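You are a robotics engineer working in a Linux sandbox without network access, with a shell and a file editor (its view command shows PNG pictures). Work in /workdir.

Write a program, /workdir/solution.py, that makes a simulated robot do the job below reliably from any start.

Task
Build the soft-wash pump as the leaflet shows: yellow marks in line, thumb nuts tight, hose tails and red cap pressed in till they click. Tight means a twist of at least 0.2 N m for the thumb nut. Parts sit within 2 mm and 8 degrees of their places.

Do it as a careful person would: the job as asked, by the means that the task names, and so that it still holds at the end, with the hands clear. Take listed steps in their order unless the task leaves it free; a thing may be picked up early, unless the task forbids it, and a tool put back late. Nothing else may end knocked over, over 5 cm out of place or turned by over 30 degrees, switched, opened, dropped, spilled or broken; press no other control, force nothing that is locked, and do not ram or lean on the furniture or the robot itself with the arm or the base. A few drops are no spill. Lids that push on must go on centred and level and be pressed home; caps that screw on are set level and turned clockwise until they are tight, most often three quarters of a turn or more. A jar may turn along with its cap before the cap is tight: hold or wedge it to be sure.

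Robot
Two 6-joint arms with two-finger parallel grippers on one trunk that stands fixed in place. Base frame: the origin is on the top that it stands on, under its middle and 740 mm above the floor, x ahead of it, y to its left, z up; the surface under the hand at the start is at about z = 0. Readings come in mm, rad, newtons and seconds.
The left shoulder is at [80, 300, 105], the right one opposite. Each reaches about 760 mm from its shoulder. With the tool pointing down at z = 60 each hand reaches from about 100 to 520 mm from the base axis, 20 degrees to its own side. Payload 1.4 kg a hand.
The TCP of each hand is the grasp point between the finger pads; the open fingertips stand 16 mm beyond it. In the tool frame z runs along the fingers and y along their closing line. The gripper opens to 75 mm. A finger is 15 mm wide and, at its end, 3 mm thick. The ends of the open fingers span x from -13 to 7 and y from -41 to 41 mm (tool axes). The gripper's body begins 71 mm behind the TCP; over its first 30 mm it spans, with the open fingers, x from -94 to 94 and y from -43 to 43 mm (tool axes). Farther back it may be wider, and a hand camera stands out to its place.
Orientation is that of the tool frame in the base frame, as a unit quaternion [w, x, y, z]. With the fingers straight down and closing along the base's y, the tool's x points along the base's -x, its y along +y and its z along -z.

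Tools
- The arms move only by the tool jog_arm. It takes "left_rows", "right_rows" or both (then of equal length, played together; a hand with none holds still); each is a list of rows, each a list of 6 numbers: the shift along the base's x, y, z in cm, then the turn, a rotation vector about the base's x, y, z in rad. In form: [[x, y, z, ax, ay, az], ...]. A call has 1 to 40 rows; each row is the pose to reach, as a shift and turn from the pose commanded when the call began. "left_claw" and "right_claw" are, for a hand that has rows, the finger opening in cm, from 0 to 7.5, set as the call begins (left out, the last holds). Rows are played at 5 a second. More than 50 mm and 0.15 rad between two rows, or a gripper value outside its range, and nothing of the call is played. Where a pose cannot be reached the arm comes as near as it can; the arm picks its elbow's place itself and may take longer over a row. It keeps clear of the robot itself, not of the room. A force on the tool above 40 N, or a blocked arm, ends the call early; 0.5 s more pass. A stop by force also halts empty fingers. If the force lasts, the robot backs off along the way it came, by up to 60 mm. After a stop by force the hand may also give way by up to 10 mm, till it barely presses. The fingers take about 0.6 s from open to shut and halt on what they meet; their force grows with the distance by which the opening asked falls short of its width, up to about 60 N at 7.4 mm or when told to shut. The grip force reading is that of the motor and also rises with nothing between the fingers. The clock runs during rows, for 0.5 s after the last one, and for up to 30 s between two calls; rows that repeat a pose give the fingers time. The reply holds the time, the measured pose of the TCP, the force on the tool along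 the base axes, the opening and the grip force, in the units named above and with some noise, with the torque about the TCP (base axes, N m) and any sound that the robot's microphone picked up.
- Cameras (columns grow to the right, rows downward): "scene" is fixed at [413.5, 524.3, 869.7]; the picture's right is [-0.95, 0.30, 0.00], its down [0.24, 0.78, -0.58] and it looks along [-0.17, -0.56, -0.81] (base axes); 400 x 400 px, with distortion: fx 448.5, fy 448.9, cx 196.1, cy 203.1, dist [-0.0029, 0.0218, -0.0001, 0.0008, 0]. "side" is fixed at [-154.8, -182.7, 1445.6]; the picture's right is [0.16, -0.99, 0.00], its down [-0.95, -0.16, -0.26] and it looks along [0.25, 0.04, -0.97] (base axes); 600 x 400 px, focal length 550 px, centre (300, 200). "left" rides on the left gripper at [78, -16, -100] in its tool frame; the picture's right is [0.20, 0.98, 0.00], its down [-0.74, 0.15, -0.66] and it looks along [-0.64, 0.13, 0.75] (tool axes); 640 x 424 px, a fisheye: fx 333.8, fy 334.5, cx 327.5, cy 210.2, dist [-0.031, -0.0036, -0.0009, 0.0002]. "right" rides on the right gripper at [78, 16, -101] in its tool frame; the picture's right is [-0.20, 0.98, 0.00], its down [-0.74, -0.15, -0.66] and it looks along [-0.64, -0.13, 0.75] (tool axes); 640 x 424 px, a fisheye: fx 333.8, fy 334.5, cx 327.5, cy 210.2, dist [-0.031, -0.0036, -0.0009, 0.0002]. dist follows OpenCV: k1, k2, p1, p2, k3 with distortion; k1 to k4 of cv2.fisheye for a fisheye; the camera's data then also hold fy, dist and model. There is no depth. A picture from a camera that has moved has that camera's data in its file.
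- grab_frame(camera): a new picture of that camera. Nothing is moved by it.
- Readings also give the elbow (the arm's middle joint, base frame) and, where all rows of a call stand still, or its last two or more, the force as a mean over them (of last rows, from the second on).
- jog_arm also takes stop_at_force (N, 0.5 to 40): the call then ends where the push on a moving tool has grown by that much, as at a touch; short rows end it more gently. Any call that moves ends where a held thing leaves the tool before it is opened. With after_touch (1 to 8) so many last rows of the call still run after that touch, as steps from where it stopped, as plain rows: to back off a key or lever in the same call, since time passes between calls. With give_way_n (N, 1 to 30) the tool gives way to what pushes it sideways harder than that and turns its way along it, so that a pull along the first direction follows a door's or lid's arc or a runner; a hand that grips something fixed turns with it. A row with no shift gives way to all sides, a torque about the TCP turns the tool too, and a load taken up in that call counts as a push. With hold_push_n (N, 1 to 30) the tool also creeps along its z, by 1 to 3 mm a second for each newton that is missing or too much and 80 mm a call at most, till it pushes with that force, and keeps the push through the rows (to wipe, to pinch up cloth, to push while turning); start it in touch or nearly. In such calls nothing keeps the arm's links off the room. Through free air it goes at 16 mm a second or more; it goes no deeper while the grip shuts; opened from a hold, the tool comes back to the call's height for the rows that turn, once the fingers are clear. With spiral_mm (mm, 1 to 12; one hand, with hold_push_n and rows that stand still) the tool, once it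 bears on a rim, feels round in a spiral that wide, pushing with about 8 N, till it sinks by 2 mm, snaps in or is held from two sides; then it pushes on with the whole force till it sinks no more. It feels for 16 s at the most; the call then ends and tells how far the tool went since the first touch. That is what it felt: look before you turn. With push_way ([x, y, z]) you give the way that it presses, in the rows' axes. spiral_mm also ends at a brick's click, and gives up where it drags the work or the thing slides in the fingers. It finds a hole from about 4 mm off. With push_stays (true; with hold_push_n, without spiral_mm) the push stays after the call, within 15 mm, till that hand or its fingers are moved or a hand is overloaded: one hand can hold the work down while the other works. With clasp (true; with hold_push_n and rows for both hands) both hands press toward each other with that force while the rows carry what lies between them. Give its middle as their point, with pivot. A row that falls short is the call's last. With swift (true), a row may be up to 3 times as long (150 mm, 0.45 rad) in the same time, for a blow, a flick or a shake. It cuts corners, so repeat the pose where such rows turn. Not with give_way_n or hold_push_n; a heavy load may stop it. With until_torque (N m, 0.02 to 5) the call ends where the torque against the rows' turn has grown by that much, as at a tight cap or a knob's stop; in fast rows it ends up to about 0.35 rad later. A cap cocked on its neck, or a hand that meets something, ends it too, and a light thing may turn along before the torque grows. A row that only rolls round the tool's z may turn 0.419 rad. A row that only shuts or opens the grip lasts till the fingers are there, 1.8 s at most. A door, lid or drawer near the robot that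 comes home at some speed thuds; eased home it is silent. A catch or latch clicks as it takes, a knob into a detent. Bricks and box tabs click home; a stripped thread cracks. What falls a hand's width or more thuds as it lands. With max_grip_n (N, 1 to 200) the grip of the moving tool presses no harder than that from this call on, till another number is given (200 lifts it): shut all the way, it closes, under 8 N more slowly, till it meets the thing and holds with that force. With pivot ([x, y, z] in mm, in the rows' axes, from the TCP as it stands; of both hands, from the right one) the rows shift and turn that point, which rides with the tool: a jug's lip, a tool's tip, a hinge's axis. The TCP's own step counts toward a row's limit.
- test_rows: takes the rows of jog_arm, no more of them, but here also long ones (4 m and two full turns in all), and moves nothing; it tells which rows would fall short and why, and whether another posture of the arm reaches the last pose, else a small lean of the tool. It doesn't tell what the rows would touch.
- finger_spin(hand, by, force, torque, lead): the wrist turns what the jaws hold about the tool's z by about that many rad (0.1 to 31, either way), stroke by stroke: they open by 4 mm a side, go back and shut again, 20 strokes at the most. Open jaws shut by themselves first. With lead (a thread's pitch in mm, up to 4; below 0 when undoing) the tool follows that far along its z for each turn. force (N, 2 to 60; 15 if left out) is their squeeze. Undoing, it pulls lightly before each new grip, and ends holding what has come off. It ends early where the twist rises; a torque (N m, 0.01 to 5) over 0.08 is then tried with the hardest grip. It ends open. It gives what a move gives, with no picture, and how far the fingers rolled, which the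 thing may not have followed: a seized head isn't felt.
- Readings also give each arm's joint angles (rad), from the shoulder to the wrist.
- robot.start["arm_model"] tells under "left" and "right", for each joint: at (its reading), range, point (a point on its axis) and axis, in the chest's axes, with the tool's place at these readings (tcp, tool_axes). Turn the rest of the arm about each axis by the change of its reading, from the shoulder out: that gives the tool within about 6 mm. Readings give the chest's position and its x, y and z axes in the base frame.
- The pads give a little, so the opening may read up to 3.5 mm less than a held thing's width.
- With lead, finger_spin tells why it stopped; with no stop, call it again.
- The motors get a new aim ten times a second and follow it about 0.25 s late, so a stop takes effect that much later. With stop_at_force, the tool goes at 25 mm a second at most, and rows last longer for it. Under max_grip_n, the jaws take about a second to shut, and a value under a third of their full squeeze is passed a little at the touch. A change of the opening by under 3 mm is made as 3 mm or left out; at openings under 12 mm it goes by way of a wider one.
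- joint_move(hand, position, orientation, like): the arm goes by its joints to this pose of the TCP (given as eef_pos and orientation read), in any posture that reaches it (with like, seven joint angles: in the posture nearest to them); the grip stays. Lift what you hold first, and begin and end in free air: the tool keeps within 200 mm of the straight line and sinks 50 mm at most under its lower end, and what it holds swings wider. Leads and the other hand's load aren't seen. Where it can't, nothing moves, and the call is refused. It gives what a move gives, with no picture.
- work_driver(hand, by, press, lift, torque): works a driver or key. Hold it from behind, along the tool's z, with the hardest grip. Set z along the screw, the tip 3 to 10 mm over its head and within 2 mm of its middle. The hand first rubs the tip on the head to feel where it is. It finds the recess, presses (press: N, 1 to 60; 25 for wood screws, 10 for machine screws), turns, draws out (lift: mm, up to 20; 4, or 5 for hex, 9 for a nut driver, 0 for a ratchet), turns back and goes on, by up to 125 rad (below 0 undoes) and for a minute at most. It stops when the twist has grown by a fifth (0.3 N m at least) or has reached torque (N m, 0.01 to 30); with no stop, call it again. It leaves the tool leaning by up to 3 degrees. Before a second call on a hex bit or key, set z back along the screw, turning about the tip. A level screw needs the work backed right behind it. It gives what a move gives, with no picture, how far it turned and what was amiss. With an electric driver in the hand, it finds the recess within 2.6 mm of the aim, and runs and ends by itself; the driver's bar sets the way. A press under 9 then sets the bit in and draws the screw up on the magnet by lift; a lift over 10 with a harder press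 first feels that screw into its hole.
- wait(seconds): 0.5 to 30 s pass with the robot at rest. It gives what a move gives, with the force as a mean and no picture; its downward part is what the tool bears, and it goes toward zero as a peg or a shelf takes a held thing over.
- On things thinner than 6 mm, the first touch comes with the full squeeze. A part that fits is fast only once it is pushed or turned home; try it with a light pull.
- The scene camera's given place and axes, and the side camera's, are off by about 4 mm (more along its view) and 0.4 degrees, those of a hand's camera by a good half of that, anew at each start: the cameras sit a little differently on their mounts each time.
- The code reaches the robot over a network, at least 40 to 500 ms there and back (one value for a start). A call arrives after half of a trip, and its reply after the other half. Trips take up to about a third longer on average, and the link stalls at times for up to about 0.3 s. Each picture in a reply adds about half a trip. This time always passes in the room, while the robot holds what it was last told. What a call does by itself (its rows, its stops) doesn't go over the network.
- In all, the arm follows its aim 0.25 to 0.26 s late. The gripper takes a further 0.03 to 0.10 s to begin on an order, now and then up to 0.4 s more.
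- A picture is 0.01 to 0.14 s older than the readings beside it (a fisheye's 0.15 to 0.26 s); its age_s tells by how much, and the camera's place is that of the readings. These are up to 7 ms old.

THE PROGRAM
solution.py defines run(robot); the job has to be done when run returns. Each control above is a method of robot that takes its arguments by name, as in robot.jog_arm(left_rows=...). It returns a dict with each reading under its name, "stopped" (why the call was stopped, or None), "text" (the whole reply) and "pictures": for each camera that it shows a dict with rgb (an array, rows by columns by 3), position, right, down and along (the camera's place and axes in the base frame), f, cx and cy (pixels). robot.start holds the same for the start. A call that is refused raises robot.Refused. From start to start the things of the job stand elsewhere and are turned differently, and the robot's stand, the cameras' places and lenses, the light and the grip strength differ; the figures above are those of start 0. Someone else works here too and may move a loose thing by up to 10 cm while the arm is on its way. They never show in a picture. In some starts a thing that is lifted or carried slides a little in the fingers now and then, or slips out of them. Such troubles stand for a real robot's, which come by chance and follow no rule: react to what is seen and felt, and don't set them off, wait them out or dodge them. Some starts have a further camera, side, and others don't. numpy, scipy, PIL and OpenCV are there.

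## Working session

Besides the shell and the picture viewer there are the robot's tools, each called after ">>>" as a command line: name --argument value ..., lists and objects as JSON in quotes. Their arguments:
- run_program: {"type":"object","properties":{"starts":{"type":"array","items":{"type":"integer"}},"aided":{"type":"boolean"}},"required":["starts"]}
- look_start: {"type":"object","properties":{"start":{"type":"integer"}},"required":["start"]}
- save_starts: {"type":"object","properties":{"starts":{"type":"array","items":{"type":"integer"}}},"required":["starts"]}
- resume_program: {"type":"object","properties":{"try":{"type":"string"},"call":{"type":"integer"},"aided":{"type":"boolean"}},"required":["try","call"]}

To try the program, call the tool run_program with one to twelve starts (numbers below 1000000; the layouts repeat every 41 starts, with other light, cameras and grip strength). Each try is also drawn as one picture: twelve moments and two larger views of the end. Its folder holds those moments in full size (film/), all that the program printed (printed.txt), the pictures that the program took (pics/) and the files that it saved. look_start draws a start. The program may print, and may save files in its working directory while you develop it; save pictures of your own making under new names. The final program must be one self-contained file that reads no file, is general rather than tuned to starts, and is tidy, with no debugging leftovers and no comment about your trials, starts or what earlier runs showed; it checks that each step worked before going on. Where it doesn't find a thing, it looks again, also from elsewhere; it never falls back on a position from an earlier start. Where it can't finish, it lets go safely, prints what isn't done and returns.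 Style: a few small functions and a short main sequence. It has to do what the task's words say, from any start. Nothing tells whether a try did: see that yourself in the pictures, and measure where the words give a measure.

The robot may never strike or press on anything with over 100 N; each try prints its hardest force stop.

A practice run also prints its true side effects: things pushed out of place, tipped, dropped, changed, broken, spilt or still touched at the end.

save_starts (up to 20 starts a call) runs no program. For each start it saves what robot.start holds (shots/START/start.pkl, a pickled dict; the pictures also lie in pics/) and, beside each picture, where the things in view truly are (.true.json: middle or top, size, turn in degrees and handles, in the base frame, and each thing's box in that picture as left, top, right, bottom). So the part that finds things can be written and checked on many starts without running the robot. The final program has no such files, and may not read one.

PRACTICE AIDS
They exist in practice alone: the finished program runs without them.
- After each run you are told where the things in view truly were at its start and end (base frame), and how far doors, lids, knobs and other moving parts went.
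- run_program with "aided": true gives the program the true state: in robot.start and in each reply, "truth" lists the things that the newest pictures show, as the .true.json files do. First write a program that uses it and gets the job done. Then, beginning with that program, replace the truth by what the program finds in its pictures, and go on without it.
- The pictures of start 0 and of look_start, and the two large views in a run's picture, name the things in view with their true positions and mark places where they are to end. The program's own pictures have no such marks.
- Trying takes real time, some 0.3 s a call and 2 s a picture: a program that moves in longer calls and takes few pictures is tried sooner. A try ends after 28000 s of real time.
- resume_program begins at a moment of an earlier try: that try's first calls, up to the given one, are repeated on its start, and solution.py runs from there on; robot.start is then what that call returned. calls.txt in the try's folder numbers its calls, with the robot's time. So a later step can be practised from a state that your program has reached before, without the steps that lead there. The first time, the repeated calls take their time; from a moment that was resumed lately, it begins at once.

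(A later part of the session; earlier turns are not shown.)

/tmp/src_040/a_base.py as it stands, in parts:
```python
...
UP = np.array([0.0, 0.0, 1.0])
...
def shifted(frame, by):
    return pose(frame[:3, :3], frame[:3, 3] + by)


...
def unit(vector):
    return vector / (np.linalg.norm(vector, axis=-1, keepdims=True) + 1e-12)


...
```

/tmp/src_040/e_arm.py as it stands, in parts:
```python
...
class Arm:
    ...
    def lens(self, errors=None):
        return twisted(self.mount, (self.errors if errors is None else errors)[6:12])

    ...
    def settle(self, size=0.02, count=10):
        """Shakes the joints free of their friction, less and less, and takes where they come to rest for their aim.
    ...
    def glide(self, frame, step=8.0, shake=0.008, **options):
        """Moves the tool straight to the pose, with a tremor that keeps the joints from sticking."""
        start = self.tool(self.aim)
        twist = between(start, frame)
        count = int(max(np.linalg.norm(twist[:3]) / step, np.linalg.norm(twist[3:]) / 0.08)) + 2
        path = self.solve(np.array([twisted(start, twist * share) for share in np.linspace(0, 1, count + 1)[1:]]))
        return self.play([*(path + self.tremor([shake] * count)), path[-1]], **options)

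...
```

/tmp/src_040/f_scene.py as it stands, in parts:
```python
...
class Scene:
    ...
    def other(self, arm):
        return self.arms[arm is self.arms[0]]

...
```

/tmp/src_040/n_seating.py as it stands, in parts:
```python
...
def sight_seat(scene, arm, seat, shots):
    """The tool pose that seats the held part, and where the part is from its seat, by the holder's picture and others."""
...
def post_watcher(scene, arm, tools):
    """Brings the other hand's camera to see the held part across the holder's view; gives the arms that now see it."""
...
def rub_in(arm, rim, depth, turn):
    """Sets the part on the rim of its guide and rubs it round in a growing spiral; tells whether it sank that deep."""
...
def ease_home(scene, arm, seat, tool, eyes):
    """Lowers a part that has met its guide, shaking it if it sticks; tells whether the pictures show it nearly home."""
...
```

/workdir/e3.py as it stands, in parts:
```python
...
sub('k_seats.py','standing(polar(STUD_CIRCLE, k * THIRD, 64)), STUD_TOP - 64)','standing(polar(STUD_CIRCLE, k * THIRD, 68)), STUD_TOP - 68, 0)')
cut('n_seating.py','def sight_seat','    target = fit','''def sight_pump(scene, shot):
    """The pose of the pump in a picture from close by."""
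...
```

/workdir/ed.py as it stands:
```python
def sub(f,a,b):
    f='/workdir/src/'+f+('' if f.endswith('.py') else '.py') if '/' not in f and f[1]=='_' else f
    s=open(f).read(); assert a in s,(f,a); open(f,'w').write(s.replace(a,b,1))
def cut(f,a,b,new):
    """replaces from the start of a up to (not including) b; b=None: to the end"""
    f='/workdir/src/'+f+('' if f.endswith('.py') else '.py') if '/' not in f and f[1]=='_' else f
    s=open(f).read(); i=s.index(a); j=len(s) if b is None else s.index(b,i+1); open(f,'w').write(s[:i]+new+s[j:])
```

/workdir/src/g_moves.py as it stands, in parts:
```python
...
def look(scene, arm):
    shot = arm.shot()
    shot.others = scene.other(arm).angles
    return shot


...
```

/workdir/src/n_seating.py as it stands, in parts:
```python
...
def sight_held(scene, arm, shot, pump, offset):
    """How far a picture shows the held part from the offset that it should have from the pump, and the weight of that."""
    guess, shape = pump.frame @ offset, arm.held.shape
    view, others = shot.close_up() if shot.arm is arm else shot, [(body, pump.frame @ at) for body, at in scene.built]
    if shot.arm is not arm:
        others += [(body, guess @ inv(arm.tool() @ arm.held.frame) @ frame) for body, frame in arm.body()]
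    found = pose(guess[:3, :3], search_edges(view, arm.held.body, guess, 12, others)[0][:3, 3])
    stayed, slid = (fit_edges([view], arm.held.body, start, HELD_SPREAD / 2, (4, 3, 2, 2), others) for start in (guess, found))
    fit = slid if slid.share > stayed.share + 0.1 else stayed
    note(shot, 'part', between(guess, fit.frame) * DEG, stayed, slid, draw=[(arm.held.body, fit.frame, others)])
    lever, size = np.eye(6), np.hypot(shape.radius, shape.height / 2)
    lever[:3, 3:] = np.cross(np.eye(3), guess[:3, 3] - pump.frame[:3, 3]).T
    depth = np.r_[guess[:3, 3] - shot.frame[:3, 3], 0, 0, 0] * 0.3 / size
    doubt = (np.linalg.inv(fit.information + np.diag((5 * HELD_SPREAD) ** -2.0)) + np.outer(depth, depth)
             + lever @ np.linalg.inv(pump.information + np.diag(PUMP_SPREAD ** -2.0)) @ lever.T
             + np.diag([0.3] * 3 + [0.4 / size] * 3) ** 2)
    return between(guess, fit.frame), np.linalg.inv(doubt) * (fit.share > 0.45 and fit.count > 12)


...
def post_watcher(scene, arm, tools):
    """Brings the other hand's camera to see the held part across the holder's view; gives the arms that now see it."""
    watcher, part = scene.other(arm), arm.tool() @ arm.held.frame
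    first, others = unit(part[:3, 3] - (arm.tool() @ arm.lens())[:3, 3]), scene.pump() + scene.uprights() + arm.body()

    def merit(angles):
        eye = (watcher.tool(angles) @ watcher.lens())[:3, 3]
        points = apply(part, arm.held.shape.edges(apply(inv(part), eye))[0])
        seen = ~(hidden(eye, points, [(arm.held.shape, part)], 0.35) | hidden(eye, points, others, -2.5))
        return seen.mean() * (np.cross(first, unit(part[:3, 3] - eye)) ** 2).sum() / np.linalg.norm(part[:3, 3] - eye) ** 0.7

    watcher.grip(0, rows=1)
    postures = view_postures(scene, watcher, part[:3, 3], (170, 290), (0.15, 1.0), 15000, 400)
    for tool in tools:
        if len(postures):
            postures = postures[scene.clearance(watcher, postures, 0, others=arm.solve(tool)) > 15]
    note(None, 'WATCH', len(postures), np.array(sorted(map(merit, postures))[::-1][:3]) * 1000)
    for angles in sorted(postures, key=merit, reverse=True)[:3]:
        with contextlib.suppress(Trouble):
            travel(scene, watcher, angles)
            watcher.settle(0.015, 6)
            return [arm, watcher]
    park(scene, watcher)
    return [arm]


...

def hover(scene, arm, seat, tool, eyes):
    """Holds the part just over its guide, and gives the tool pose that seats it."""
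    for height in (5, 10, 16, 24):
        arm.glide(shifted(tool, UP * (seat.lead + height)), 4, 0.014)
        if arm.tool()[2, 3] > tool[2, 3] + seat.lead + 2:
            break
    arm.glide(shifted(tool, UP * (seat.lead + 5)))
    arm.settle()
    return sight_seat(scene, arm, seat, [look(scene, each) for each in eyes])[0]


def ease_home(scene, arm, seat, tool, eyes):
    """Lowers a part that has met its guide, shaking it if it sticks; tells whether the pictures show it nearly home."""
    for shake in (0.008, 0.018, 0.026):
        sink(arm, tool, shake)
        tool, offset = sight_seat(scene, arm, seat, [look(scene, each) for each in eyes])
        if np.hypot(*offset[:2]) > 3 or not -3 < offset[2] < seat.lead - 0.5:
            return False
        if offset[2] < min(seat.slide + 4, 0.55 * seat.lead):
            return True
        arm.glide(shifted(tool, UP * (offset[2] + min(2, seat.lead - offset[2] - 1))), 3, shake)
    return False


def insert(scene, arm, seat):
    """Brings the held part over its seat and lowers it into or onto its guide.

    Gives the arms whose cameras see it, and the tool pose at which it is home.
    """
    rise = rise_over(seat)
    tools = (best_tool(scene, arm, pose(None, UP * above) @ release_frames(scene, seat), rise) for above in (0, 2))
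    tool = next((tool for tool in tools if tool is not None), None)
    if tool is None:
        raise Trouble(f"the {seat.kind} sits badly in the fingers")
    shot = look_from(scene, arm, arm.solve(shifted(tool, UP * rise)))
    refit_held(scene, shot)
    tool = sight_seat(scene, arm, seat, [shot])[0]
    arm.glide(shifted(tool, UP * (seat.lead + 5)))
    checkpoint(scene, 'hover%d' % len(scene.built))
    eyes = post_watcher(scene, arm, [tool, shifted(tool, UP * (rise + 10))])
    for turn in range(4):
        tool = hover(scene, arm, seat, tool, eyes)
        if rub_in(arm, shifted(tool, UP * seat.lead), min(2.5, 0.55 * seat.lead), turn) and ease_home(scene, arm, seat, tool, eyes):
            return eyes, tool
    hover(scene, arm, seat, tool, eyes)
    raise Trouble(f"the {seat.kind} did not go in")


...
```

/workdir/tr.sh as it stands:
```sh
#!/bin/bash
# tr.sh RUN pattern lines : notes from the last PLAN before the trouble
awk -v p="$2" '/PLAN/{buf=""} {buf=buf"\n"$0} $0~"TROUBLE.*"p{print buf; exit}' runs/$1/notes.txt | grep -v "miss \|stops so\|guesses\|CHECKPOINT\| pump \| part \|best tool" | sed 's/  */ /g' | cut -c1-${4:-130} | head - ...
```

View /workdir/v/a.png

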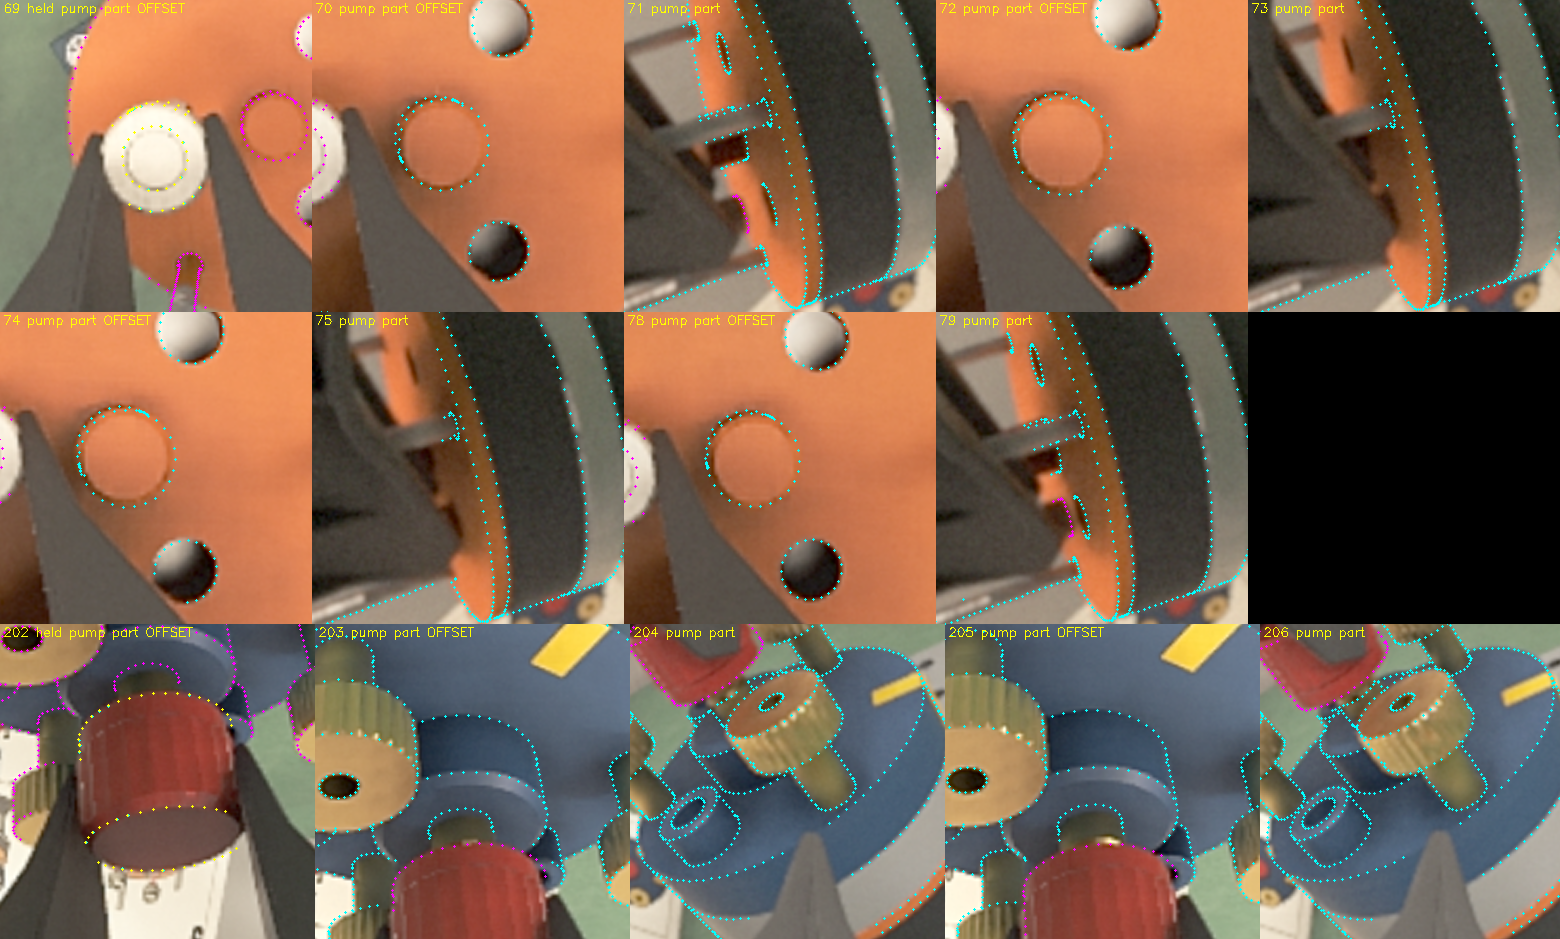

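```bash
cd /workdir && cat > q30.py <<'EOF'
import re,glob,numpy as np
V=lambda l,k=0:np.array(re.findall(r'\[(.*?)\]',l)[k].split(),float)
rows=[]
for f in sorted(glob.glob('runs/039_*/notes.txt')+glob.glob('runs/04*/notes.txt')):
    L=open(f).read().split('\n')
    for i,l in enumerate(L):
        if ' WATCH ' in l:
            j=next(k for k in range(i,len(L)) if 'OFFSET' in L[k] or 'TROUBLE' in L[k])
            if 'TROUBLE' in L[j]: continue
            parts=[x for x in L[i:j] if ' part ' in x]
            e=next(k for k in range(j,len(L)) if 'SEATED' in L[k] or 'TROUBLE' in L[k])
            pecks=sum(' peck ' in x for x in L[j:e]); offs=[x for x in L[j:e] if 'OFFSET' in x]
            if len(parts)<2: rows.append(dict(run=f[5:17],kind=L[j].split()[3],none=True,pecks=pecks,bad='TROUBLE' in L[e])); continue
            sh=[tuple(map(float,x.split('/'))) for x in re.findall(r'sh (\S+)',parts[1])]
            rows.append(dict(run=f[5:17],n=parts[1].split()[1],kind=L[j].split()[3],none=False,step=V(L[j],2)[:3],miss=V(parts[1])[:3],sh=sh,merit=V(l)[0] if len(V(l)) else 0,pecks=pecks,bad='TROUBLE' in L[e],last=V(offs[-1])[2]))
print(len(rows),'no watcher',[(r['kind'],r['pecks']) for r in rows if r['none']])
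R=[r for r in rows if not r['none']]
for k in ('bearing','piston','inlet','outlet','nut','cap','tail','housing','diaphragm','plate','cover'):
    A=[r for r in R if r['kind']==k]
    print(k,len(A),'count',np.percentile([r['sh'][0][1] for r in A],[0,10,50]),'share',np.percentile([max(s[0] for s in r['sh']) for r in A],[0,10,50]).round(2),'pecks',np.bincount(np.minimum([r['pecks'] for r in A],6)),'last',np.percentile([r['last'] for r in A],[0,10,50,90,100]).round(1))
for r in R:
    if np.linalg.norm(r['step'])>3 or r['pecks']>5 or r['bad']: print(r['run'],r['n'],r['kind'],r['step'],r['sh'],'m',r['merit'],'pecks',r['pecks'],'BAD' if r['bad'] else '',r['last'])
EOF
python3 q30.py
```

```text
825 no watcher []
bearing 47 count [ 58.  124.4 135. ] share [0.54 0.57 0.66] pecks [ 0 38  6  1  1  0  1] last [-13.6 -12.4 -10.7  -9.3  -6.9]
piston 141 count [33. 43. 53.] share [0.41 0.56 0.7 ] pecks [  0 112  11   8   6   1   3] last [-7.8 -7.4 -6.7 -5.9  6.5]
inlet 140 count [29. 39. 46.] share [0.48 0.64 0.74] pecks [  0 112   5   8   4   2   9] last [-6.8 -6.1 -5.8 -5.3  5.4]
outlet 45 count [29. 39. 47.] share [0.56 0.64 0.73] pecks [ 0 34  2  2  3  0  4] last [-7.3 -6.2 -5.8 -5.3 -3.3]
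nut 134 count [38. 60. 76.] share [0.57 0.71 0.84] pecks [ 0 99 15  7  2  2  9] last [-2.6 -2.2 -2.  -1.7 -1.4]
cap 45 count [41. 43. 51.] share [0.51 0.59 0.66] pecks [ 0 38  4  2  0  0  1] last [-6.7 -6.  -5.3 -4.8  3.1]
tail 88 count [ 48.   80.1 101.5] share [0.49 0.56 0.63] pecks [ 0 61 10  8  2  2  5] last [-12.4  -9.3  -8.5  -6.7   4.8]
housing 47 count [189.  210.2 248. ] share [0.79 0.84 0.93] pecks [ 0 36  4  4  1  1  1] last [-72.4 -70.  -69.5 -69.2 -68.8]
diaphragm 47 count [229.  257.8 299. ] share [0.88 0.91 0.94] pecks [ 0 44  2  1] last [-50.2 -50.  -49.6 -49.3 -48.8]
plate 46 count [256.  276.5 300. ] share [0.69 0.74 0.89] pecks [ 0 43  2  0  0  0  1] last [-46.4 -46.1 -45.8 -45.3 -45. ]
cover 45 count [323.  376.8 414. ] share [0.65 0.78 0.86] pecks [ 0 34  4  2  2  1  2] last [-26.3 -26.  -25.5 -24.7 -24.1]
039_start234 #137 inlet [ 4.1 -1.7 -1.7] [(0.43, 51.0), (0.58, 52.0)] m 7.4 pecks 1  -5.8
039_start234 #180 nut [-0.4 -0.5  0.1] [(0.91, 74.0), (0.89, 74.0)] m 9.2 pecks 6  -2.0
039_start235 #139 inlet [ 4.3 -0.9 -3.8] [(0.47, 43.0), (0.73, 45.0)] m 7.1 pecks 2  -6.1
039_start235 #159 cover [-0.5  1.2  0.8] [(0.86, 442.0), (0.86, 442.0)] m 15.0 pecks 6  -24.5
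039_start238 #125 inlet [ 2.3 -2.  -0.9] [(0.49, 47.0), (0.61, 51.0)] m 9.4 pecks 2  -6.8
039_start238 #145 outlet [ 1.1 -0.8 -0.8] [(0.63, 49.0), (0.71, 49.0)] m 8.6 pecks 6  -5.8
039_start238 #181 nut [-2.6 -0.6 -1.6] [(0.87, 69.0), (0.89, 66.0)] m 7.4 pecks 2  -2.6
039_start240 #132 inlet [-0.5 -0.3  2.5] [(0.43, 44.0), (0.55, 40.0)] m 7.0 pecks 12 BAD 5.0
039_start240 #221 cap [ 1.4 -2.4  7.1] [(0.41, 59.0), (0.72, 58.0)] m 11.9 pecks 1  -6.7
039_start240 #234 tail [-1.9 -4.8 -4.3] [(0.35, 86.0), (0.77, 73.0)] m 8.3 pecks 1  -12.4
039_start242 #70 piston [0.4 0.4 3. ] [(0.45, 73.0), (0.56, 72.0)] m 11.2 pecks 1  -3.9
039_start242 #228 tail [-0.9 -2.8 -1. ] [(0.41, 85.0), (0.7, 33.0)] m 8.6 pecks 1  -8.3
039_start243 #204 cap [-2.8  1.2  1.9] [(0.26, 47.0), (0.7, 37.0)] m 9.3 pecks 1  -5.1
039_start265 #218 nut [ 0.3  0.4 -0.2] [(0.85, 59.0), (0.85, 59.0)] m 7.0 pecks 9  -2.0
040_start245 #219 tail [-2.  -3.8 -1. ] [(0.44, 82.0), (0.76, 67.0)] m 7.7 pecks 3  -9.1
040_start247 #242 tail [-1.7  2.6 -0.4] [(0.38, 71.0), (0.63, 63.0)] m 7.0 pecks 2  -8.8
040_start249 #122 inlet [ 1.7 -1.  -1.2] [(0.6, 47.0), (0.72, 36.0)] m 8.4 pecks 6  -5.8
040_start249 #145 outlet [ 0.   0.2 -0.4] [(0.72, 46.0), (0.8, 49.0)] m 8.8 pecks 9  -5.1
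040_start249 #184 nut [0.3 0.5 0.1] [(0.96, 80.0), (0.96, 80.0)] m 8.3 pecks 8  -2.0
040_start249 #238 tail [-1.8  3.8 -1. ] [(0.36, 86.0), (0.57, 35.0)] m 8.8 pecks 1  -9.0
040_start258 #312 tail [ 1.2  0.2 -0.4] [(0.62, 48.0), (0.69, 49.0)] m 4.1 pecks 9  -8.7
040_start263 #91 piston [ 2.8 -1.1 -1. ] [(0.58, 55.0), (0.77, 61.0)] m 6.6 pecks 1  -6.7
040_start263 #216 tail [-1.7 -2.1 -0.3] [(0.45, 73.0), (0.7, 64.0)] m 7.1 pecks 8  -10.0
040_start268 #113 inlet [ 3.   3.3 -2. ] [(0.38, 45.0), (0.65, 54.0)] m 7.8 pecks 1  -5.1
040_start268 #141 inlet [0.5 0.  3.4] [(0.6, 42.0), (0.72, 18.0)] m 7.4 pecks 1  -5.7
040_start278 #129 inlet [ 2.4 -1.8 -0.8] [(0.29, 45.0), (0.79, 47.0)] m 8.2 pecks 1  -5.4
040_start281 #50 housing [ 2.6 -0.8 -4.1] [(0.51, 268.0), (0.95, 281.0)] m 10.9 pecks 6  -69.9
040_start281 #120 inlet [ 0.5 -0.9  7. ] [(0.48, 54.0), (0.77, 43.0)] m 8.0 pecks 17 BAD 3.4
040_start281 #253 tail [-2.2 -3.3 -0.4] [(0.43, 87.0), (0.71, 73.0)] m 9.4 pecks 1  -10.1
040_start281 #273 tail [-1.5  2.6 -0.7] [(0.45, 104.0), (0.65, 94.0)] m 11.0 pecks 1  -8.4
040_start282 #91 piston [-1.  -0.1  3.1] [(0.43, 46.0), (0.74, 23.0)] m 5.2 pecks 6  -5.8
040_start284 #41 bearing [-0.7 -0.3  0.8] [(0.62, 58.0), (0.63, 60.0)] m 4.4 pecks 6  -10.6
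040_start284 #133 inlet [ 0.4 -0.1 -0.6] [(0.77, 52.0), (0.75, 52.0)] m 8.5 pecks 6  -5.9
040_start284 #156 outlet [ 1.1 -0.2 -0.9] [(0.7, 57.0), (0.65, 57.0)] m 9.7 pecks 6  -6.0
040_start285 #99 plate [-0.5  0.1  0.5] [(0.75, 297.0), (0.76, 298.0)] m 16.0 pecks 6  -46.1
040_start285 #145 outlet [ 1.6 -1.1 -3.5] [(0.67, 43.0), (0.78, 41.0)] m 7.6 pecks 1  -3.3
041_start287 #166 cover [-0.1  0.   0.2] [(0.88, 408.0), (0.88, 408.0)] m 14.3 pecks 6  -25.8
041_start287 #210 nut [-0.1  0.1  0.2] [(0.93, 61.0), (0.93, 61.0)] m 7.9 pecks 6  -2.0
041_start287 #237 tail [-2.2 -3.2 -0.9] [(0.32, 103.0), (0.72, 86.0)] m 10.9 pecks 3  -9.3
041_start289 #87 piston [1.  0.3 4.4] [(0.38, 77.0), (0.65, 74.0)] m 10.1 pecks 1  -4.1
041_start292 #152 outlet [ 0.6 -1.2 -1.1] [(0.78, 51.0), (0.89, 38.0)] m 3.5 pecks 6  -5.5
041_start293 #237 tail [-0.7 -0.4 -0.9] [(0.52, 122.0), (0.62, 123.0)] m 12.5 pecks 6  -8.6
041_start294 #193 nut [-0.6 -0.3 -0.6] [(0.87, 85.0), (0.85, 86.0)] m 8.4 pecks 6  -1.5
041_start298 #116 piston [-0.2  0.4  0.1] [(0.54, 54.0), (0.53, 55.0)] m 7.2 pecks 6  -7.7
041_start298 #158 inlet [ 2.9 -0.5 -1.6] [(0.46, 52.0), (0.65, 31.0)] m 9.0 pecks 1  -5.9
041_start298 #185 cover [ 2.1 -1.8 -1.3] [(0.33, 408.0), (0.87, 414.0)] m 13.4 pecks 1  -25.5
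041_start298 #246 tail [-0.7 -2.9 -2.4] [(0.37, 91.0), (0.62, 72.0)] m 8.3 pecks 1  -9.0
041_start323 #162 outlet [ 3.4 -0.9 -4. ] [(0.57, 42.0), (0.81, 36.0)] m 5.7 pecks 4  -7.3
043_start301 #71 piston [ 0.2 -0.6  4.9] [(0.52, 33.0), (1.0, 13.0)] m 4.5 pecks 18 BAD 6.5
043_start305 #131 inlet [ 0.7 -0.4 -1. ] [(0.61, 44.0), (0.7, 33.0)] m 9.0 pecks 11  -5.8
043_start305 #183 nut [-0.2 -0.3  0.1] [(0.85, 82.0), (0.89, 82.0)] m 8.5 pecks 8  -2.0
043_start305 #223 tail [1.  0.9 3.2] [(0.46, 101.0), (0.68, 99.0)] m 9.8 pecks 10  -8.5
043_start306 #199 nut [ 0.7  0.7 -0.2] [(0.91, 78.0), (0.9, 78.0)] m 8.4 pecks 9  -2.2
043_start307 #127 inlet [ 2.8 -2.5 -1.2] [(0.39, 46.0), (0.79, 48.0)] m 5.3 pecks 1  -5.0
043_start307 #204 cap [-0.1  0.1 -0. ] [(0.73, 52.0), (0.69, 52.0)] m 10.2 pecks 20 BAD 3.1
043_start307 #219 cap [-2.6 -1.5  1.8] [(0.54, 52.0), (0.66, 50.0)] m 10.4 pecks 1  -5.7
043_start308 #39 bearing [ 1.9 -3.  -1.5] [(0.22, 129.0), (0.56, 140.0)] m 14.7 pecks 1  -12.0
043_start308 #140 outlet [ 1.6 -1.6 -3. ] [(0.53, 45.0), (0.67, 36.0)] m 7.0 pecks 2  -5.7
043_start310 #119 inlet [ 4.6  2.9 -2.5] [(0.46, 35.0), (0.68, 19.0)] m 3.4 pecks 20 BAD 5.4
043_start311 #81 piston [ 3.2 -2.  -1.1] [(0.31, 55.0), (0.65, 60.0)] m 7.7 pecks 1  -6.7
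043_start311 #167 nut [0.1 0.1 0.6] [(0.88, 93.0), (0.88, 93.0)] m 12.0 pecks 6  -1.9
043_start311 #240 tail [0.5 1.2 2.7] [(0.54, 103.0), (0.67, 106.0)] m 11.1 pecks 9 BAD 4.8
043_start331 #99 piston [-4.3  1.6  2.7] [(0.55, 66.0), (0.67, 45.0)] m 6.8 pecks 3  -5.9
043_start331 #132 inlet [ 1.1 -0.6 -0.9] [(0.51, 47.0), (0.6, 50.0)] m 6.1 pecks 6  -5.5
043_start331 #144 inlet [ 1.2  0.2 -0.5] [(0.75, 52.0), (0.45, 44.0)] m 7.5 pecks 6  -5.5
043_start331 #183 nut [ 0.9  1.  -0.3] [(0.7, 83.0), (0.72, 83.0)] m 8.3 pecks 6  -2.3
043_start364 #147 inlet [ 1.8 -0.5 -1.4] [(0.49, 43.0), (0.69, 48.0)] m 7.4 pecks 6  -5.7
043_start364 #275 tail [ 0.1 -1.4 -3.7] [(0.45, 118.0), (0.7, 115.0)] m 11.6 pecks 3  -9.2
```

```bash
cd /workdir && python3 - <<'EOF'
from ed import *
sub('n_seating','fit = slid if slid.share > stayed.share + 0.1 else stayed','fit = slid if slid.share > stayed.share + 0.1 and slid.count > 24 else stayed')
sub('n_seating','''    """Brings the other hand's camera to see the held part across the holder's view; gives the arms that now see it."""
    watcher, part = scene.other(arm), arm.tool() @ arm.held.frame
''','''    """Brings the other hand's camera to a new view of the held part, across the holder's; gives the arms that see it."""
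    watcher, part = scene.other(arm), arm.tool() @ arm.held.frame
    before = (watcher.tool() @ watcher.lens())[:3, 3]
''')
sub('n_seating','''        return seen.mean() * (np.cross(first, unit(part[:3, 3] - eye)) ** 2).sum() / np.linalg.norm(part[:3, 3] - eye) ** 0.7
''','''        across, fresh = (np.cross(first, unit(part[:3, 3] - eye)) ** 2).sum(), min(150, np.linalg.norm(eye - before))
        return seen.mean() * across * fresh / np.linalg.norm(part[:3, 3] - eye) ** 0.7
''')
sub('n_seating','''    eyes = post_watcher(scene, arm, [tool, shifted(tool, UP * (rise + 10))])
    for turn in range(4):
        tool = hover(scene, arm, seat, tool, eyes)
        if rub_in(arm, shifted(tool, UP * seat.lead), min(2.5, 0.55 * seat.lead), turn) and ease_home(scene, arm, seat, tool, eyes):
            return eyes, tool
    hover(scene, arm, seat, tool, eyes)
    raise''','''    for turn in range(6):
        if turn % 2 == 0:
            eyes = post_watcher(scene, arm, [tool, shifted(tool, UP * (rise + 10))])
        tool = hover(scene, arm, seat, tool, eyes)
        if rub_in(arm, shifted(tool, UP * seat.lead), min(2.5, 0.55 * seat.lead), turn) and ease_home(scene, arm, seat, tool, eyes):
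            return eyes, tool
        lift_out(arm, seat, tool)
    raise''')
cut('n_seating','def hover(','def ease_home(','''def lift_out(arm, seat, tool):
    """Brings the part to just over its guide, pulling harder for as long as it sticks in it."""
    for height in (5, 10, 16, 24):
        arm.glide(shifted(tool, UP * (seat.lead + height)), 4, 0.014)
        if arm.tool()[2, 3] > tool[2, 3] + seat.lead + 2:
            break


def hover(scene, arm, seat, tool, eyes):
    """Holds the part still just over its guide, and gives the tool pose that seats it."""
    arm.glide(shifted(tool, UP * (seat.lead + 5)))
    arm.settle()
    return sight_seat(scene, arm, seat, [look(scene, each) for each in eyes])[0]


''')
sub('n_seating','np.array(sorted(map(merit, postures))[::-1][:3]) * 1000)','np.array(sorted(map(merit, postures))[::-1][:3]) * 1000 / 150)')
EOF
grep -B3 -A3 "TROUBLE" runs/043_start312/notes.txt | grep -v "miss \|guesses" | sed 's/  */ /g' | cut -c1-120; grep "FOUND nut" runs/043_start312/notes.txt; ./tr.sh 043_start303 missed; ./tr.sh 043_start311 missed;  ./tr.sh 043_start364 "housing is not"; grep "FOUND housing" runs/043_start364/notes.txt
```

```text
c637 #161 INSPECT nut nut [ 11.9 -14.4 3.4] 90.01 0.34 0.02
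c640 #162 INSPECT nut nut [ 15.5 -17.1 -1.8] 157.99 0.26 0.01
c640 TROUBLE the nut is not where it was
c657 AROUND [488.6 130.4 12.7] [164, 165, 166, 167]
c657 FOUND nut [455.3 196.3 12.7] 90.01 0.74 0.92
--
c674 gentle -0.40
c675 gap 24.50 25.60 54.50 0.52
c676 ! stopped in row 6 (left hand): the held thing left the tool; the commanded pose is now the measured one
c677 TROUBLE the nut is not where it was
c694 AROUND [475.7 89.4 46.1] [173, 174, 175, 176]
c694 FOUND nut [474.3 66.7 10.9] 71.05 0.88 0.93
--
c701 #177 INSPECT nut nut [23.9 -3.2 0. ] 0.96 0.88 0.95
c704 #178 INSPECT nut nut [18. -1.2 -0.9] 1.11 0.27 0.72
c704 TROUBLE the nut is not where it was
c718 AROUND [225. 0. 12.7] [180, 181, 182]
c718 FOUND nut [248.6 -1.8 12.7] 90.01 0.69 0.94
c106 FOUND nut [496.3 185.6  12.7] 90.01 0.66 0.91
c106 FOUND nut [488.6 130.4  12.7] 90.01 0.71 0.91
c106 FOUND nut [481.9  74.1  12.7] 90.01 0.78 0.90
c657 FOUND nut [455.3 196.3  12.7] 90.01 0.74 0.92
c694 FOUND nut [474.3  66.7  10.9] 71.05 0.88 0.93
c718 FOUND nut [248.6  -1.8  12.7] 90.01 0.69 0.94

c435 PLAN inlet left [493.6 158.9 8. ] None
c441 #112 INSPECT inlet inlet [-1.1 5.3 0. ] 0.00 0.79 0.91
c441 #112 locate inlet [ 0.1 -0.1 -0.8 -0.1 -0.4 -0.1] sh 0.76/71
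c444 #113 locate inlet [-0.1 -0.2 -0.1 -0.1 -0.2 -0. ] sh 0.73/145
c448 #114 locate inlet [-0.8 0.8 1. 0.2 0.2 0.4] sh 0.63/221
c449 gentle -15.40
c450 gap 29.00 15.40 0.00 1.31
c452 TROUBLE the inlet was missed

c993 PLAN tail left [65.7 4.5 8.4] None
c998 #213 INSPECT tail tail [ 4.1 -0.3 0. ] 1.51 0.76 0.94
c998 #213 locate tail [ 0. 0.1 -0. 0.8 0. 0. ] sh 0.77/115
c999 ! left hand out of reach, approached as far as the arm can: row 4 (row 4: the arm would meet the robot's body; short by 3.0 m
c1000 ! left hand out of reach, approached as far as the arm can: row 2 (row 2: the arm would meet the robot's body; short by 4.0 
c1001 #214 locate tail [-0.1 0.5 0.4 1.1 0. 0.2] sh 0.83/219
c1002 ! left hand out of reach, approached as far as the arm can: row 1 (row 1: the arm would meet the robot's body; short by 3.0 
c1003 #215 locate tail [ 0.2 -2.3 0.6 2.9 0.1 0.3] sh 0.72/318
c1003 gap 24.00 10.40 0.10 20.22
c1005 TROUBLE the tail was missed

c191 PLAN housing left [182.4 580.5 10. ] None
c197 #52 INSPECT housing housing [-1. 12.2 6.8] 34.20 0.14 0.32
c200 #53 INSPECT housing housing [-7.1 19.2 8.5] 2.36 0.17 0.40
c200 TROUBLE the housing is not where it was
c107 FOUND housing [182.4 580.5  10. ] 0.00 0.92 0.62
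c211 FOUND housing [171.4 641.1  10. ] 0.00 0.80 0.66
```

```bash
cd /workdir && cat mk.sh && wc -l src/*.py aid.py dbg.py && cat src/z_main.py && cat src/n_seating.py
```

```text
#!/bin/bash
# mk.sh [test file] [checkpoint]: development build
cd /workdir; cat src/[a-y]_*.py aid.py ${1:-src/z_main.py} dbg.py > solution.py
if [ -n "$2" ]; then echo "SAVED = _zl.decompress(_b64.b64decode('$(python3 -c "import sys,zlib,base64;print(base64.b64encode(zlib.compress(open('$2','rb').read())).decode())")'))" >> solution.py
python3 -c "
import pickle,pickletools
for op,a,_ in pickletools.genops(open('$2','rb').read()):
    if op.name.startswith('BININT'): print('resume at call',a); break"
else echo "SAVED = None" >> solution.py; fi
python3 -m py_compile solution.py
    95 src/a_base.py
   148 src/b_shapes.py
   153 src/c_vision.py
    70 src/d_chain.py
   232 src/e_arm.py
   126 src/f_scene.py
   103 src/g_moves.py
    98 src/h_calibration.py
   129 src/i_colour.py
   225 src/j_identify.py
    34 src/k_seats.py
    81 src/k_survey.py
   165 src/l_grasps.py
   176 src/m_handling.py
   253 src/n_seating.py
    74 src/o_nuts.py
    62 src/p_pressing.py
    70 src/z_main.py
    10 aid.py
    72 dbg.py
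  2376 total


# ---------------------------------------------------------------- the job

TRIES = 12


def prepare(scene):
    """Finds the motor, learns the arms' errors by it, and finds the parts."""
    if scene.motor is None:
        find_motor(scene)
    for arm in scene.arms:
        learn_errors(scene, arm)
    for _ in range(2):
        if missing(scene):
            look_over_bench(scene)


def free_hands(scene):
    """Lifts both hands clear and puts down what they hold."""
    for arm in scene.arms if scene.motor else []:
        if arm.held is not None:
            arm.glide(shifted(arm.tool(), UP * 20))
            put_down(scene, arm)
        arm.sweep(lifted(scene, arm, arm.aim))


def add_part(scene, seat):
    """Takes a step of the leaflet on from where it stands."""
    if len(scene.built) == scene.done + 1:
        mount(scene, seat)
    if seat.kind == "nut":
        tighten(scene, seat)
    elif seat.kind in LEDGES:
        press_home(scene, seat)


def persist(scene, step, *details):
    """Does a step, and begins it anew with free hands for as long as it fails."""
    for attempt in range(TRIES):
        try:
            if attempt:
                free_hands(scene)
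            return step(scene, *details)
        except (Trouble, scene.robot.Refused) as trouble:
            note(None, 'TROUBLE', trouble)
            print(f"Trying again: {trouble}")
    raise Trouble("a step failed too often")


def build(scene):
    for seat in STEPS[scene.done:]:
        persist(scene, add_part, seat)
        scene.done += 1
        checkpoint(scene, scene.done)


def run(robot):
    scene = restore(robot, SAVED) if SAVED else Scene(robot)
    try:
        if not SAVED: persist(scene, prepare); checkpoint(scene, 0)
        build(scene)
        print("The pump is built.")
    except (Trouble, robot.Refused) as trouble:
        print(f"Stopped, as {trouble}. Not done:", ", ".join(seat.kind for seat in STEPS[scene.done:]))
    if scene.motor is not None:
        with contextlib.suppress(Trouble, robot.Refused):
            free_hands(scene)
            for arm in scene.arms:
                park(scene, arm)


# ---------------------------------------------------------------- seeing a part and its seat

PUMP_SPREAD = np.array([3, 3, 3, 0.012, 0.012, 0.012])
HELD_SPREAD = np.array([2, 2, 2, 0.025, 0.025, 0.025])


def hands_in(scene, shot):
    """The held part and the other arm, which may hide things in a shot that was just taken."""
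    return [(arm.held.shape, arm.tool() @ arm.held.frame) for arm in scene.arms if arm.held] + scene.other(shot.arm).body()


def sight_pump(scene, shot):
    """The pose of the pump in a picture from close by; if that shows too little of it, where it was before."""
    others = hands_in(scene, shot)
    start = search_edges(shot, scene.built, scene.motor.frame, 12, others)[0]
    fit = fit_edges([shot], scene.built, start, PUMP_SPREAD, (5, 4, 3, 2, 2), others, scene.motor.frame)
    note(shot, 'pump', between(scene.motor.frame, fit.frame) * DEG, fit, draw=[(scene.built, fit.frame, others)])
    return fit if fit.share > 0.45 else Fit(scene.motor.frame, np.zeros((6, 6)), 0.0, 0)


def sight_held(scene, arm, shot, pump, offset):
    """How far a picture shows the held part from the offset that it should have from the pump, and the weight of that."""
    guess, shape = pump.frame @ offset, arm.held.shape
    view, others = shot.close_up() if shot.arm is arm else shot, [(body, pump.frame @ at) for body, at in scene.built]
    if shot.arm is not arm:
        others += [(body, guess @ inv(arm.tool() @ arm.held.frame) @ frame) for body, frame in arm.body()]
    found = pose(guess[:3, :3], search_edges(view, arm.held.body, guess, 12, others)[0][:3, 3])
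    stayed, slid = (fit_edges([view], arm.held.body, start, HELD_SPREAD / 2, (4, 3, 2, 2), others) for start in (guess, found))
    fit = slid if slid.share > stayed.share + 0.1 and slid.count > 24 else stayed
    note(shot, 'part', between(guess, fit.frame) * DEG, stayed, slid, draw=[(arm.held.body, fit.frame, others)])
    lever, size = np.eye(6), np.hypot(shape.radius, shape.height / 2)
    lever[:3, 3:] = np.cross(np.eye(3), guess[:3, 3] - pump.frame[:3, 3]).T
    depth = np.r_[guess[:3, 3] - shot.frame[:3, 3], 0, 0, 0] * 0.3 / size
    doubt = (np.linalg.inv(fit.information + np.diag((5 * HELD_SPREAD) ** -2.0)) + np.outer(depth, depth)
             + lever @ np.linalg.inv(pump.information + np.diag(PUMP_SPREAD ** -2.0)) @ lever.T
             + np.diag([0.3] * 3 + [0.4 / size] * 3) ** 2)
    return between(guess, fit.frame), np.linalg.inv(doubt) * (fit.share > 0.45 and fit.count > 12)


def sight_seat(scene, arm, seat, shots):
    """The tool pose that seats the held part, and where the part is from its seat, by the holder's picture and others."""
    check_grip(scene, arm)
    pumps = [sight_pump(scene, shot) for shot in shots]
    part, target = arm.tool() @ arm.held.frame, pumps[0].frame @ seat.frame
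    seen = [sight_held(scene, arm, shot, pump, inv(pumps[0].frame) @ part) for shot, pump in zip(shots, pumps)]
    step = np.linalg.solve(sum(weight for _, weight in seen) + np.diag(HELD_SPREAD ** -2.0), sum(w @ miss for miss, w in seen))
    arm.held.frame = inv(arm.tool()) @ twisted(part, step)
    offset = inv(target) @ twisted(part, step)
    note(shots[0], 'OFFSET', seat.kind, offset[:3, 3] - UP * seat.lead, rotvec(offset[:3, :3]) * 57.3, 'step', step * DEG, arm.force)
    yaw = heading(aligned(offset, UP)[:3, 0])
    yaw = np.round(yaw / THIRD) * THIRD if seat.kind in PLATES else yaw
    return target @ standing((0, 0, 0), yaw) @ inv(arm.held.frame), offset[:3, 3]


def post_watcher(scene, arm, tools):
    """Brings the other hand's camera to a new view of the held part, across the holder's; gives the arms that see it."""
    watcher, part = scene.other(arm), arm.tool() @ arm.held.frame
    before = (watcher.tool() @ watcher.lens())[:3, 3]
    first, others = unit(part[:3, 3] - (arm.tool() @ arm.lens())[:3, 3]), scene.pump() + scene.uprights() + arm.body()

    def merit(angles):
        eye = (watcher.tool(angles) @ watcher.lens())[:3, 3]
        points = apply(part, arm.held.shape.edges(apply(inv(part), eye))[0])
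        seen = ~(hidden(eye, points, [(arm.held.shape, part)], 0.35) | hidden(eye, points, others, -2.5))
        across, fresh = (np.cross(first, unit(part[:3, 3] - eye)) ** 2).sum(), min(150, np.linalg.norm(eye - before))
        return seen.mean() * across * fresh / np.linalg.norm(part[:3, 3] - eye) ** 0.7

    watcher.grip(0, rows=1)
    postures = view_postures(scene, watcher, part[:3, 3], (170, 290), (0.15, 1.0), 15000, 400)
    for tool in tools:
        if len(postures):
            postures = postures[scene.clearance(watcher, postures, 0, others=arm.solve(tool)) > 15]
    note(None, 'WATCH', len(postures), np.array(sorted(map(merit, postures))[::-1][:3]) * 1000 / 150)
    for angles in sorted(postures, key=merit, reverse=True)[:3]:
        with contextlib.suppress(Trouble):
            travel(scene, watcher, angles)
            watcher.settle(0.015, 6)
            return [arm, watcher]
    park(scene, watcher)
    return [arm]


def height_in_shot(scene, shot, seat):
    """How high the part last built stands over its seat, or None if the shot does not show it there."""
    pump, body = sight_pump(scene, shot), [(SHAPES[seat.kind], ALONE)]
    target, others = pump.frame @ seat.frame, [(shape, pump.frame @ at) for shape, at in scene.built[:-1]] + hands_in(scene, shot)
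    if pump.share > 0.55:
        scene.motor.sightings.append(Sighting(shot, pump))
    fits = [fit_edges([shot], body, shifted(target, UP * height), [0.4, 0.4, 3, 0.02, 0.02, 0.02], (3, 2, 2), others)
            for height in (0, 3, 6, 10)]
    fit = max(fits, key=lambda fit: fit.share * (fit.count > 20))
    note(shot, 'SEATED', seat.kind, *['%.1f/%.2f' % ((inv(target) @ fit.frame)[2, 3], fit.share) for fit in fits], fit.count, draw=[(body, fit.frame, others)])
    return (inv(target) @ fit.frame)[2, 3] if fit.share > 0.55 and fit.count > 20 else None


def height_over_seat(scene, arms, seat, most):
    """The least such height in pictures from where the hands are and then from elsewhere, till one is at most so much.

    A part that is not in its seat at all has to be looked for.
    """
    heights = []
    for arm, elsewhere in [(arm, False) for arm in arms] + [(arms[0], True)] * 3:
        postures = view_postures(scene, arm, apply(scene.motor.frame @ seat.frame, UP * 10), (150, 230), (0.5, 1.1)) if elsewhere else []
        if len(postures):
            take_turn(scene, arm)
        height = height_in_shot(scene, look_from(scene, arm, postures[0]) if len(postures) else look(scene, arm), seat)
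        heights += [] if height is None else [height]
        if height is not None and height <= most:
            break
    if not heights:
        scene.built.pop()
        raise lose(scene, Thing(seat.kind, seat.frame), scene.motor.middle)
    return min(heights)


# ---------------------------------------------------------------- seating a part

def bear_along(arm, frames, forces, shakes):
    """Leads the tool through the poses while the held part bears down with the forces."""
    path = arm.solve(np.array(frames))
    push = np.outer(forces, arm.bend(path[-1], arm.held.frame[:3, 3], -UP))
    arm.play([*(path + push + arm.tremor(shakes)), path[-1] + push[-1]])


def rub_in(arm, rim, depth, turn):
    """Sets the part on the rim of its guide and rubs it round in a growing spiral; tells whether it sank that deep."""
    heights, force = np.array([3, 3, 3, 2.5, 2, 1, 0, -1, -2, -2, -2, -2, -2]), 2.5
    bear_along(arm, [shifted(rim, UP * height) for height in heights], force * (-heights / 2).clip(0), np.r_[0.018, 0.015, 0.012, [0.009] * 10])
    middle = shifted(rim, -0.5 * (arm.tool()[:3, 3] - rim[:3, 3]).clip(-2, 2) * (1, 1, 0))
    for steps in np.arange(48).reshape(4, 12):
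        note(None, 'peck', arm.tool()[:3, 3] - rim[:3, 3], force, arm.force)
        height = arm.tool()[2, 3] - rim[2, 3]
        if height < -depth:
            return True
        force = min(7, force + 1.5) if height > 1.2 else max(4, force)
        bear_along(arm, [shifted(middle, polar(0.9 * np.sqrt(k + 1), turn + k * np.pi / 3, -2)) for k in steps], [force] * 12, [0.009] * 12)
    note(None, 'peck', arm.tool()[:3, 3] - rim[:3, 3], force, arm.force)
    return arm.tool()[2, 3] - rim[2, 3] < -depth


def sink(arm, tool, shake, beyond=5.0):
    """Lowers the tool by short steps to beyond the pose, for as long as it follows."""
    for _ in range(12):
        height = arm.tool()[2, 3] - tool[2, 3]
        arm.glide(shifted(tool, UP * max(height - 12, -beyond)), 3, shake)
        if height - 12 < -beyond or arm.tool()[2, 3] - tool[2, 3] > height - 2:
            return


def lift_out(arm, seat, tool):
    """Brings the part to just over its guide, pulling harder for as long as it sticks in it."""
    for height in (5, 10, 16, 24):
        arm.glide(shifted(tool, UP * (seat.lead + height)), 4, 0.014)
        if arm.tool()[2, 3] > tool[2, 3] + seat.lead + 2:
            break


def hover(scene, arm, seat, tool, eyes):
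    """Holds the part still just over its guide, and gives the tool pose that seats it."""
    arm.glide(shifted(tool, UP * (seat.lead + 5)))
    arm.settle()
    return sight_seat(scene, arm, seat, [look(scene, each) for each in eyes])[0]


def ease_home(scene, arm, seat, tool, eyes):
    """Lowers a part that has met its guide, shaking it if it sticks; tells whether the pictures show it nearly home."""
    for shake in (0.008, 0.018, 0.026):
        sink(arm, tool, shake)
        tool, offset = sight_seat(scene, arm, seat, [look(scene, each) for each in eyes])
        if np.hypot(*offset[:2]) > 3 or not -3 < offset[2] < seat.lead - 0.5:
            return False
        if offset[2] < min(seat.slide + 4, 0.55 * seat.lead):
            return True
        arm.glide(shifted(tool, UP * (offset[2] + min(2, seat.lead - offset[2] - 1))), 3, shake)
    return False


def insert(scene, arm, seat):
    """Brings the held part over its seat and lowers it into or onto its guide.

    Gives the arms whose cameras see it, and the tool pose at which it is home.
    """
    rise = rise_over(seat)
    tools = (best_tool(scene, arm, pose(None, UP * above) @ release_frames(scene, seat), rise) for above in (0, 2))
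    tool = next((tool for tool in tools if tool is not None), None)
    if tool is None:
        raise Trouble(f"the {seat.kind} sits badly in the fingers")
    shot = look_from(scene, arm, arm.solve(shifted(tool, UP * rise)))
    refit_held(scene, shot)
    tool = sight_seat(scene, arm, seat, [shot])[0]
    arm.glide(shifted(tool, UP * (seat.lead + 5)))
    checkpoint(scene, 'hover%d' % len(scene.built))
    for turn in range(6):
        if turn % 2 == 0:
            eyes = post_watcher(scene, arm, [tool, shifted(tool, UP * (rise + 10))])
        tool = hover(scene, arm, seat, tool, eyes)
        if rub_in(arm, shifted(tool, UP * seat.lead), min(2.5, 0.55 * seat.lead), turn) and ease_home(scene, arm, seat, tool, eyes):
            return eyes, tool
        lift_out(arm, seat, tool)
    raise Trouble(f"the {seat.kind} did not go in")


def fetch(scene, seat):
    """Picks up a part for the seat, by way of stops on the mat if its first grasp won't do; gives the arm."""
    for _ in range(6):
        thing = seek(scene, seat.kind)
        move = plan_move(scene, thing, release_frames(scene, seat)[:3 if seat.kind in PLATES else 1], rise_over(seat))
        rescue = plan_rescue(scene, thing) if move is None and seat.kind not in PLATES else None
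        if move is None and rescue is None:
            lose(scene, thing, thing.middle)
            raise Trouble(f"no grasp was found for the {seat.kind}")
        note(None, 'PLAN', seat.kind, (move or rescue).arm.name, thing.middle, move and move.stop and move.stop.rest[:3, 3])
        pick(scene, thing, move or rescue)
        if rescue:
            put_down(scene, rescue.arm)
        elif move.stop:
            put_down(scene, move.arm, move.stop)
        else:
            return move.arm
    raise Trouble(f"the {seat.kind} could not be gripped the right way up")


def take_back(scene, arm, seat, held, tool):
    """Grips a part that is stuck in its guide as it was gripped before, and draws it out."""
    take_turn(scene, arm, held.width + RELEASE_SLACK + 1)
    travel(scene, arm, arm.solve(shifted(tool, UP * rise_over(seat))))
    arm.settle()
    arm.reach(tool)
    arm.grip(0)
    arm.held = held
    scene.built.pop()
    arm.glide(shifted(tool, UP * rise_over(seat)), 4)


def mount(scene, seat):
    """Fetches a part and leaves it in its seat."""
    arm = fetch(scene, seat)
    most = 1.8 + (seat.slide if seat.kind in LEDGES else 0)
    for _ in range(3):
        for each in scene.arms:
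            each.clicks = 0
        eyes, tool = insert(scene, arm, seat)
        held = arm.held
        let_go(scene, arm, rise_over(seat) + 5)
        scene.built.append((held.shape, seat.frame))
        height = height_over_seat(scene, eyes[::-1], seat, most)
        if height <= most:
            return calibrate(scene)
        note(None, 'NOT SEATED', height)
        take_back(scene, arm, seat, held, shifted(tool, UP * height))
    raise Trouble(f"the {seat.kind} does not go down")
```

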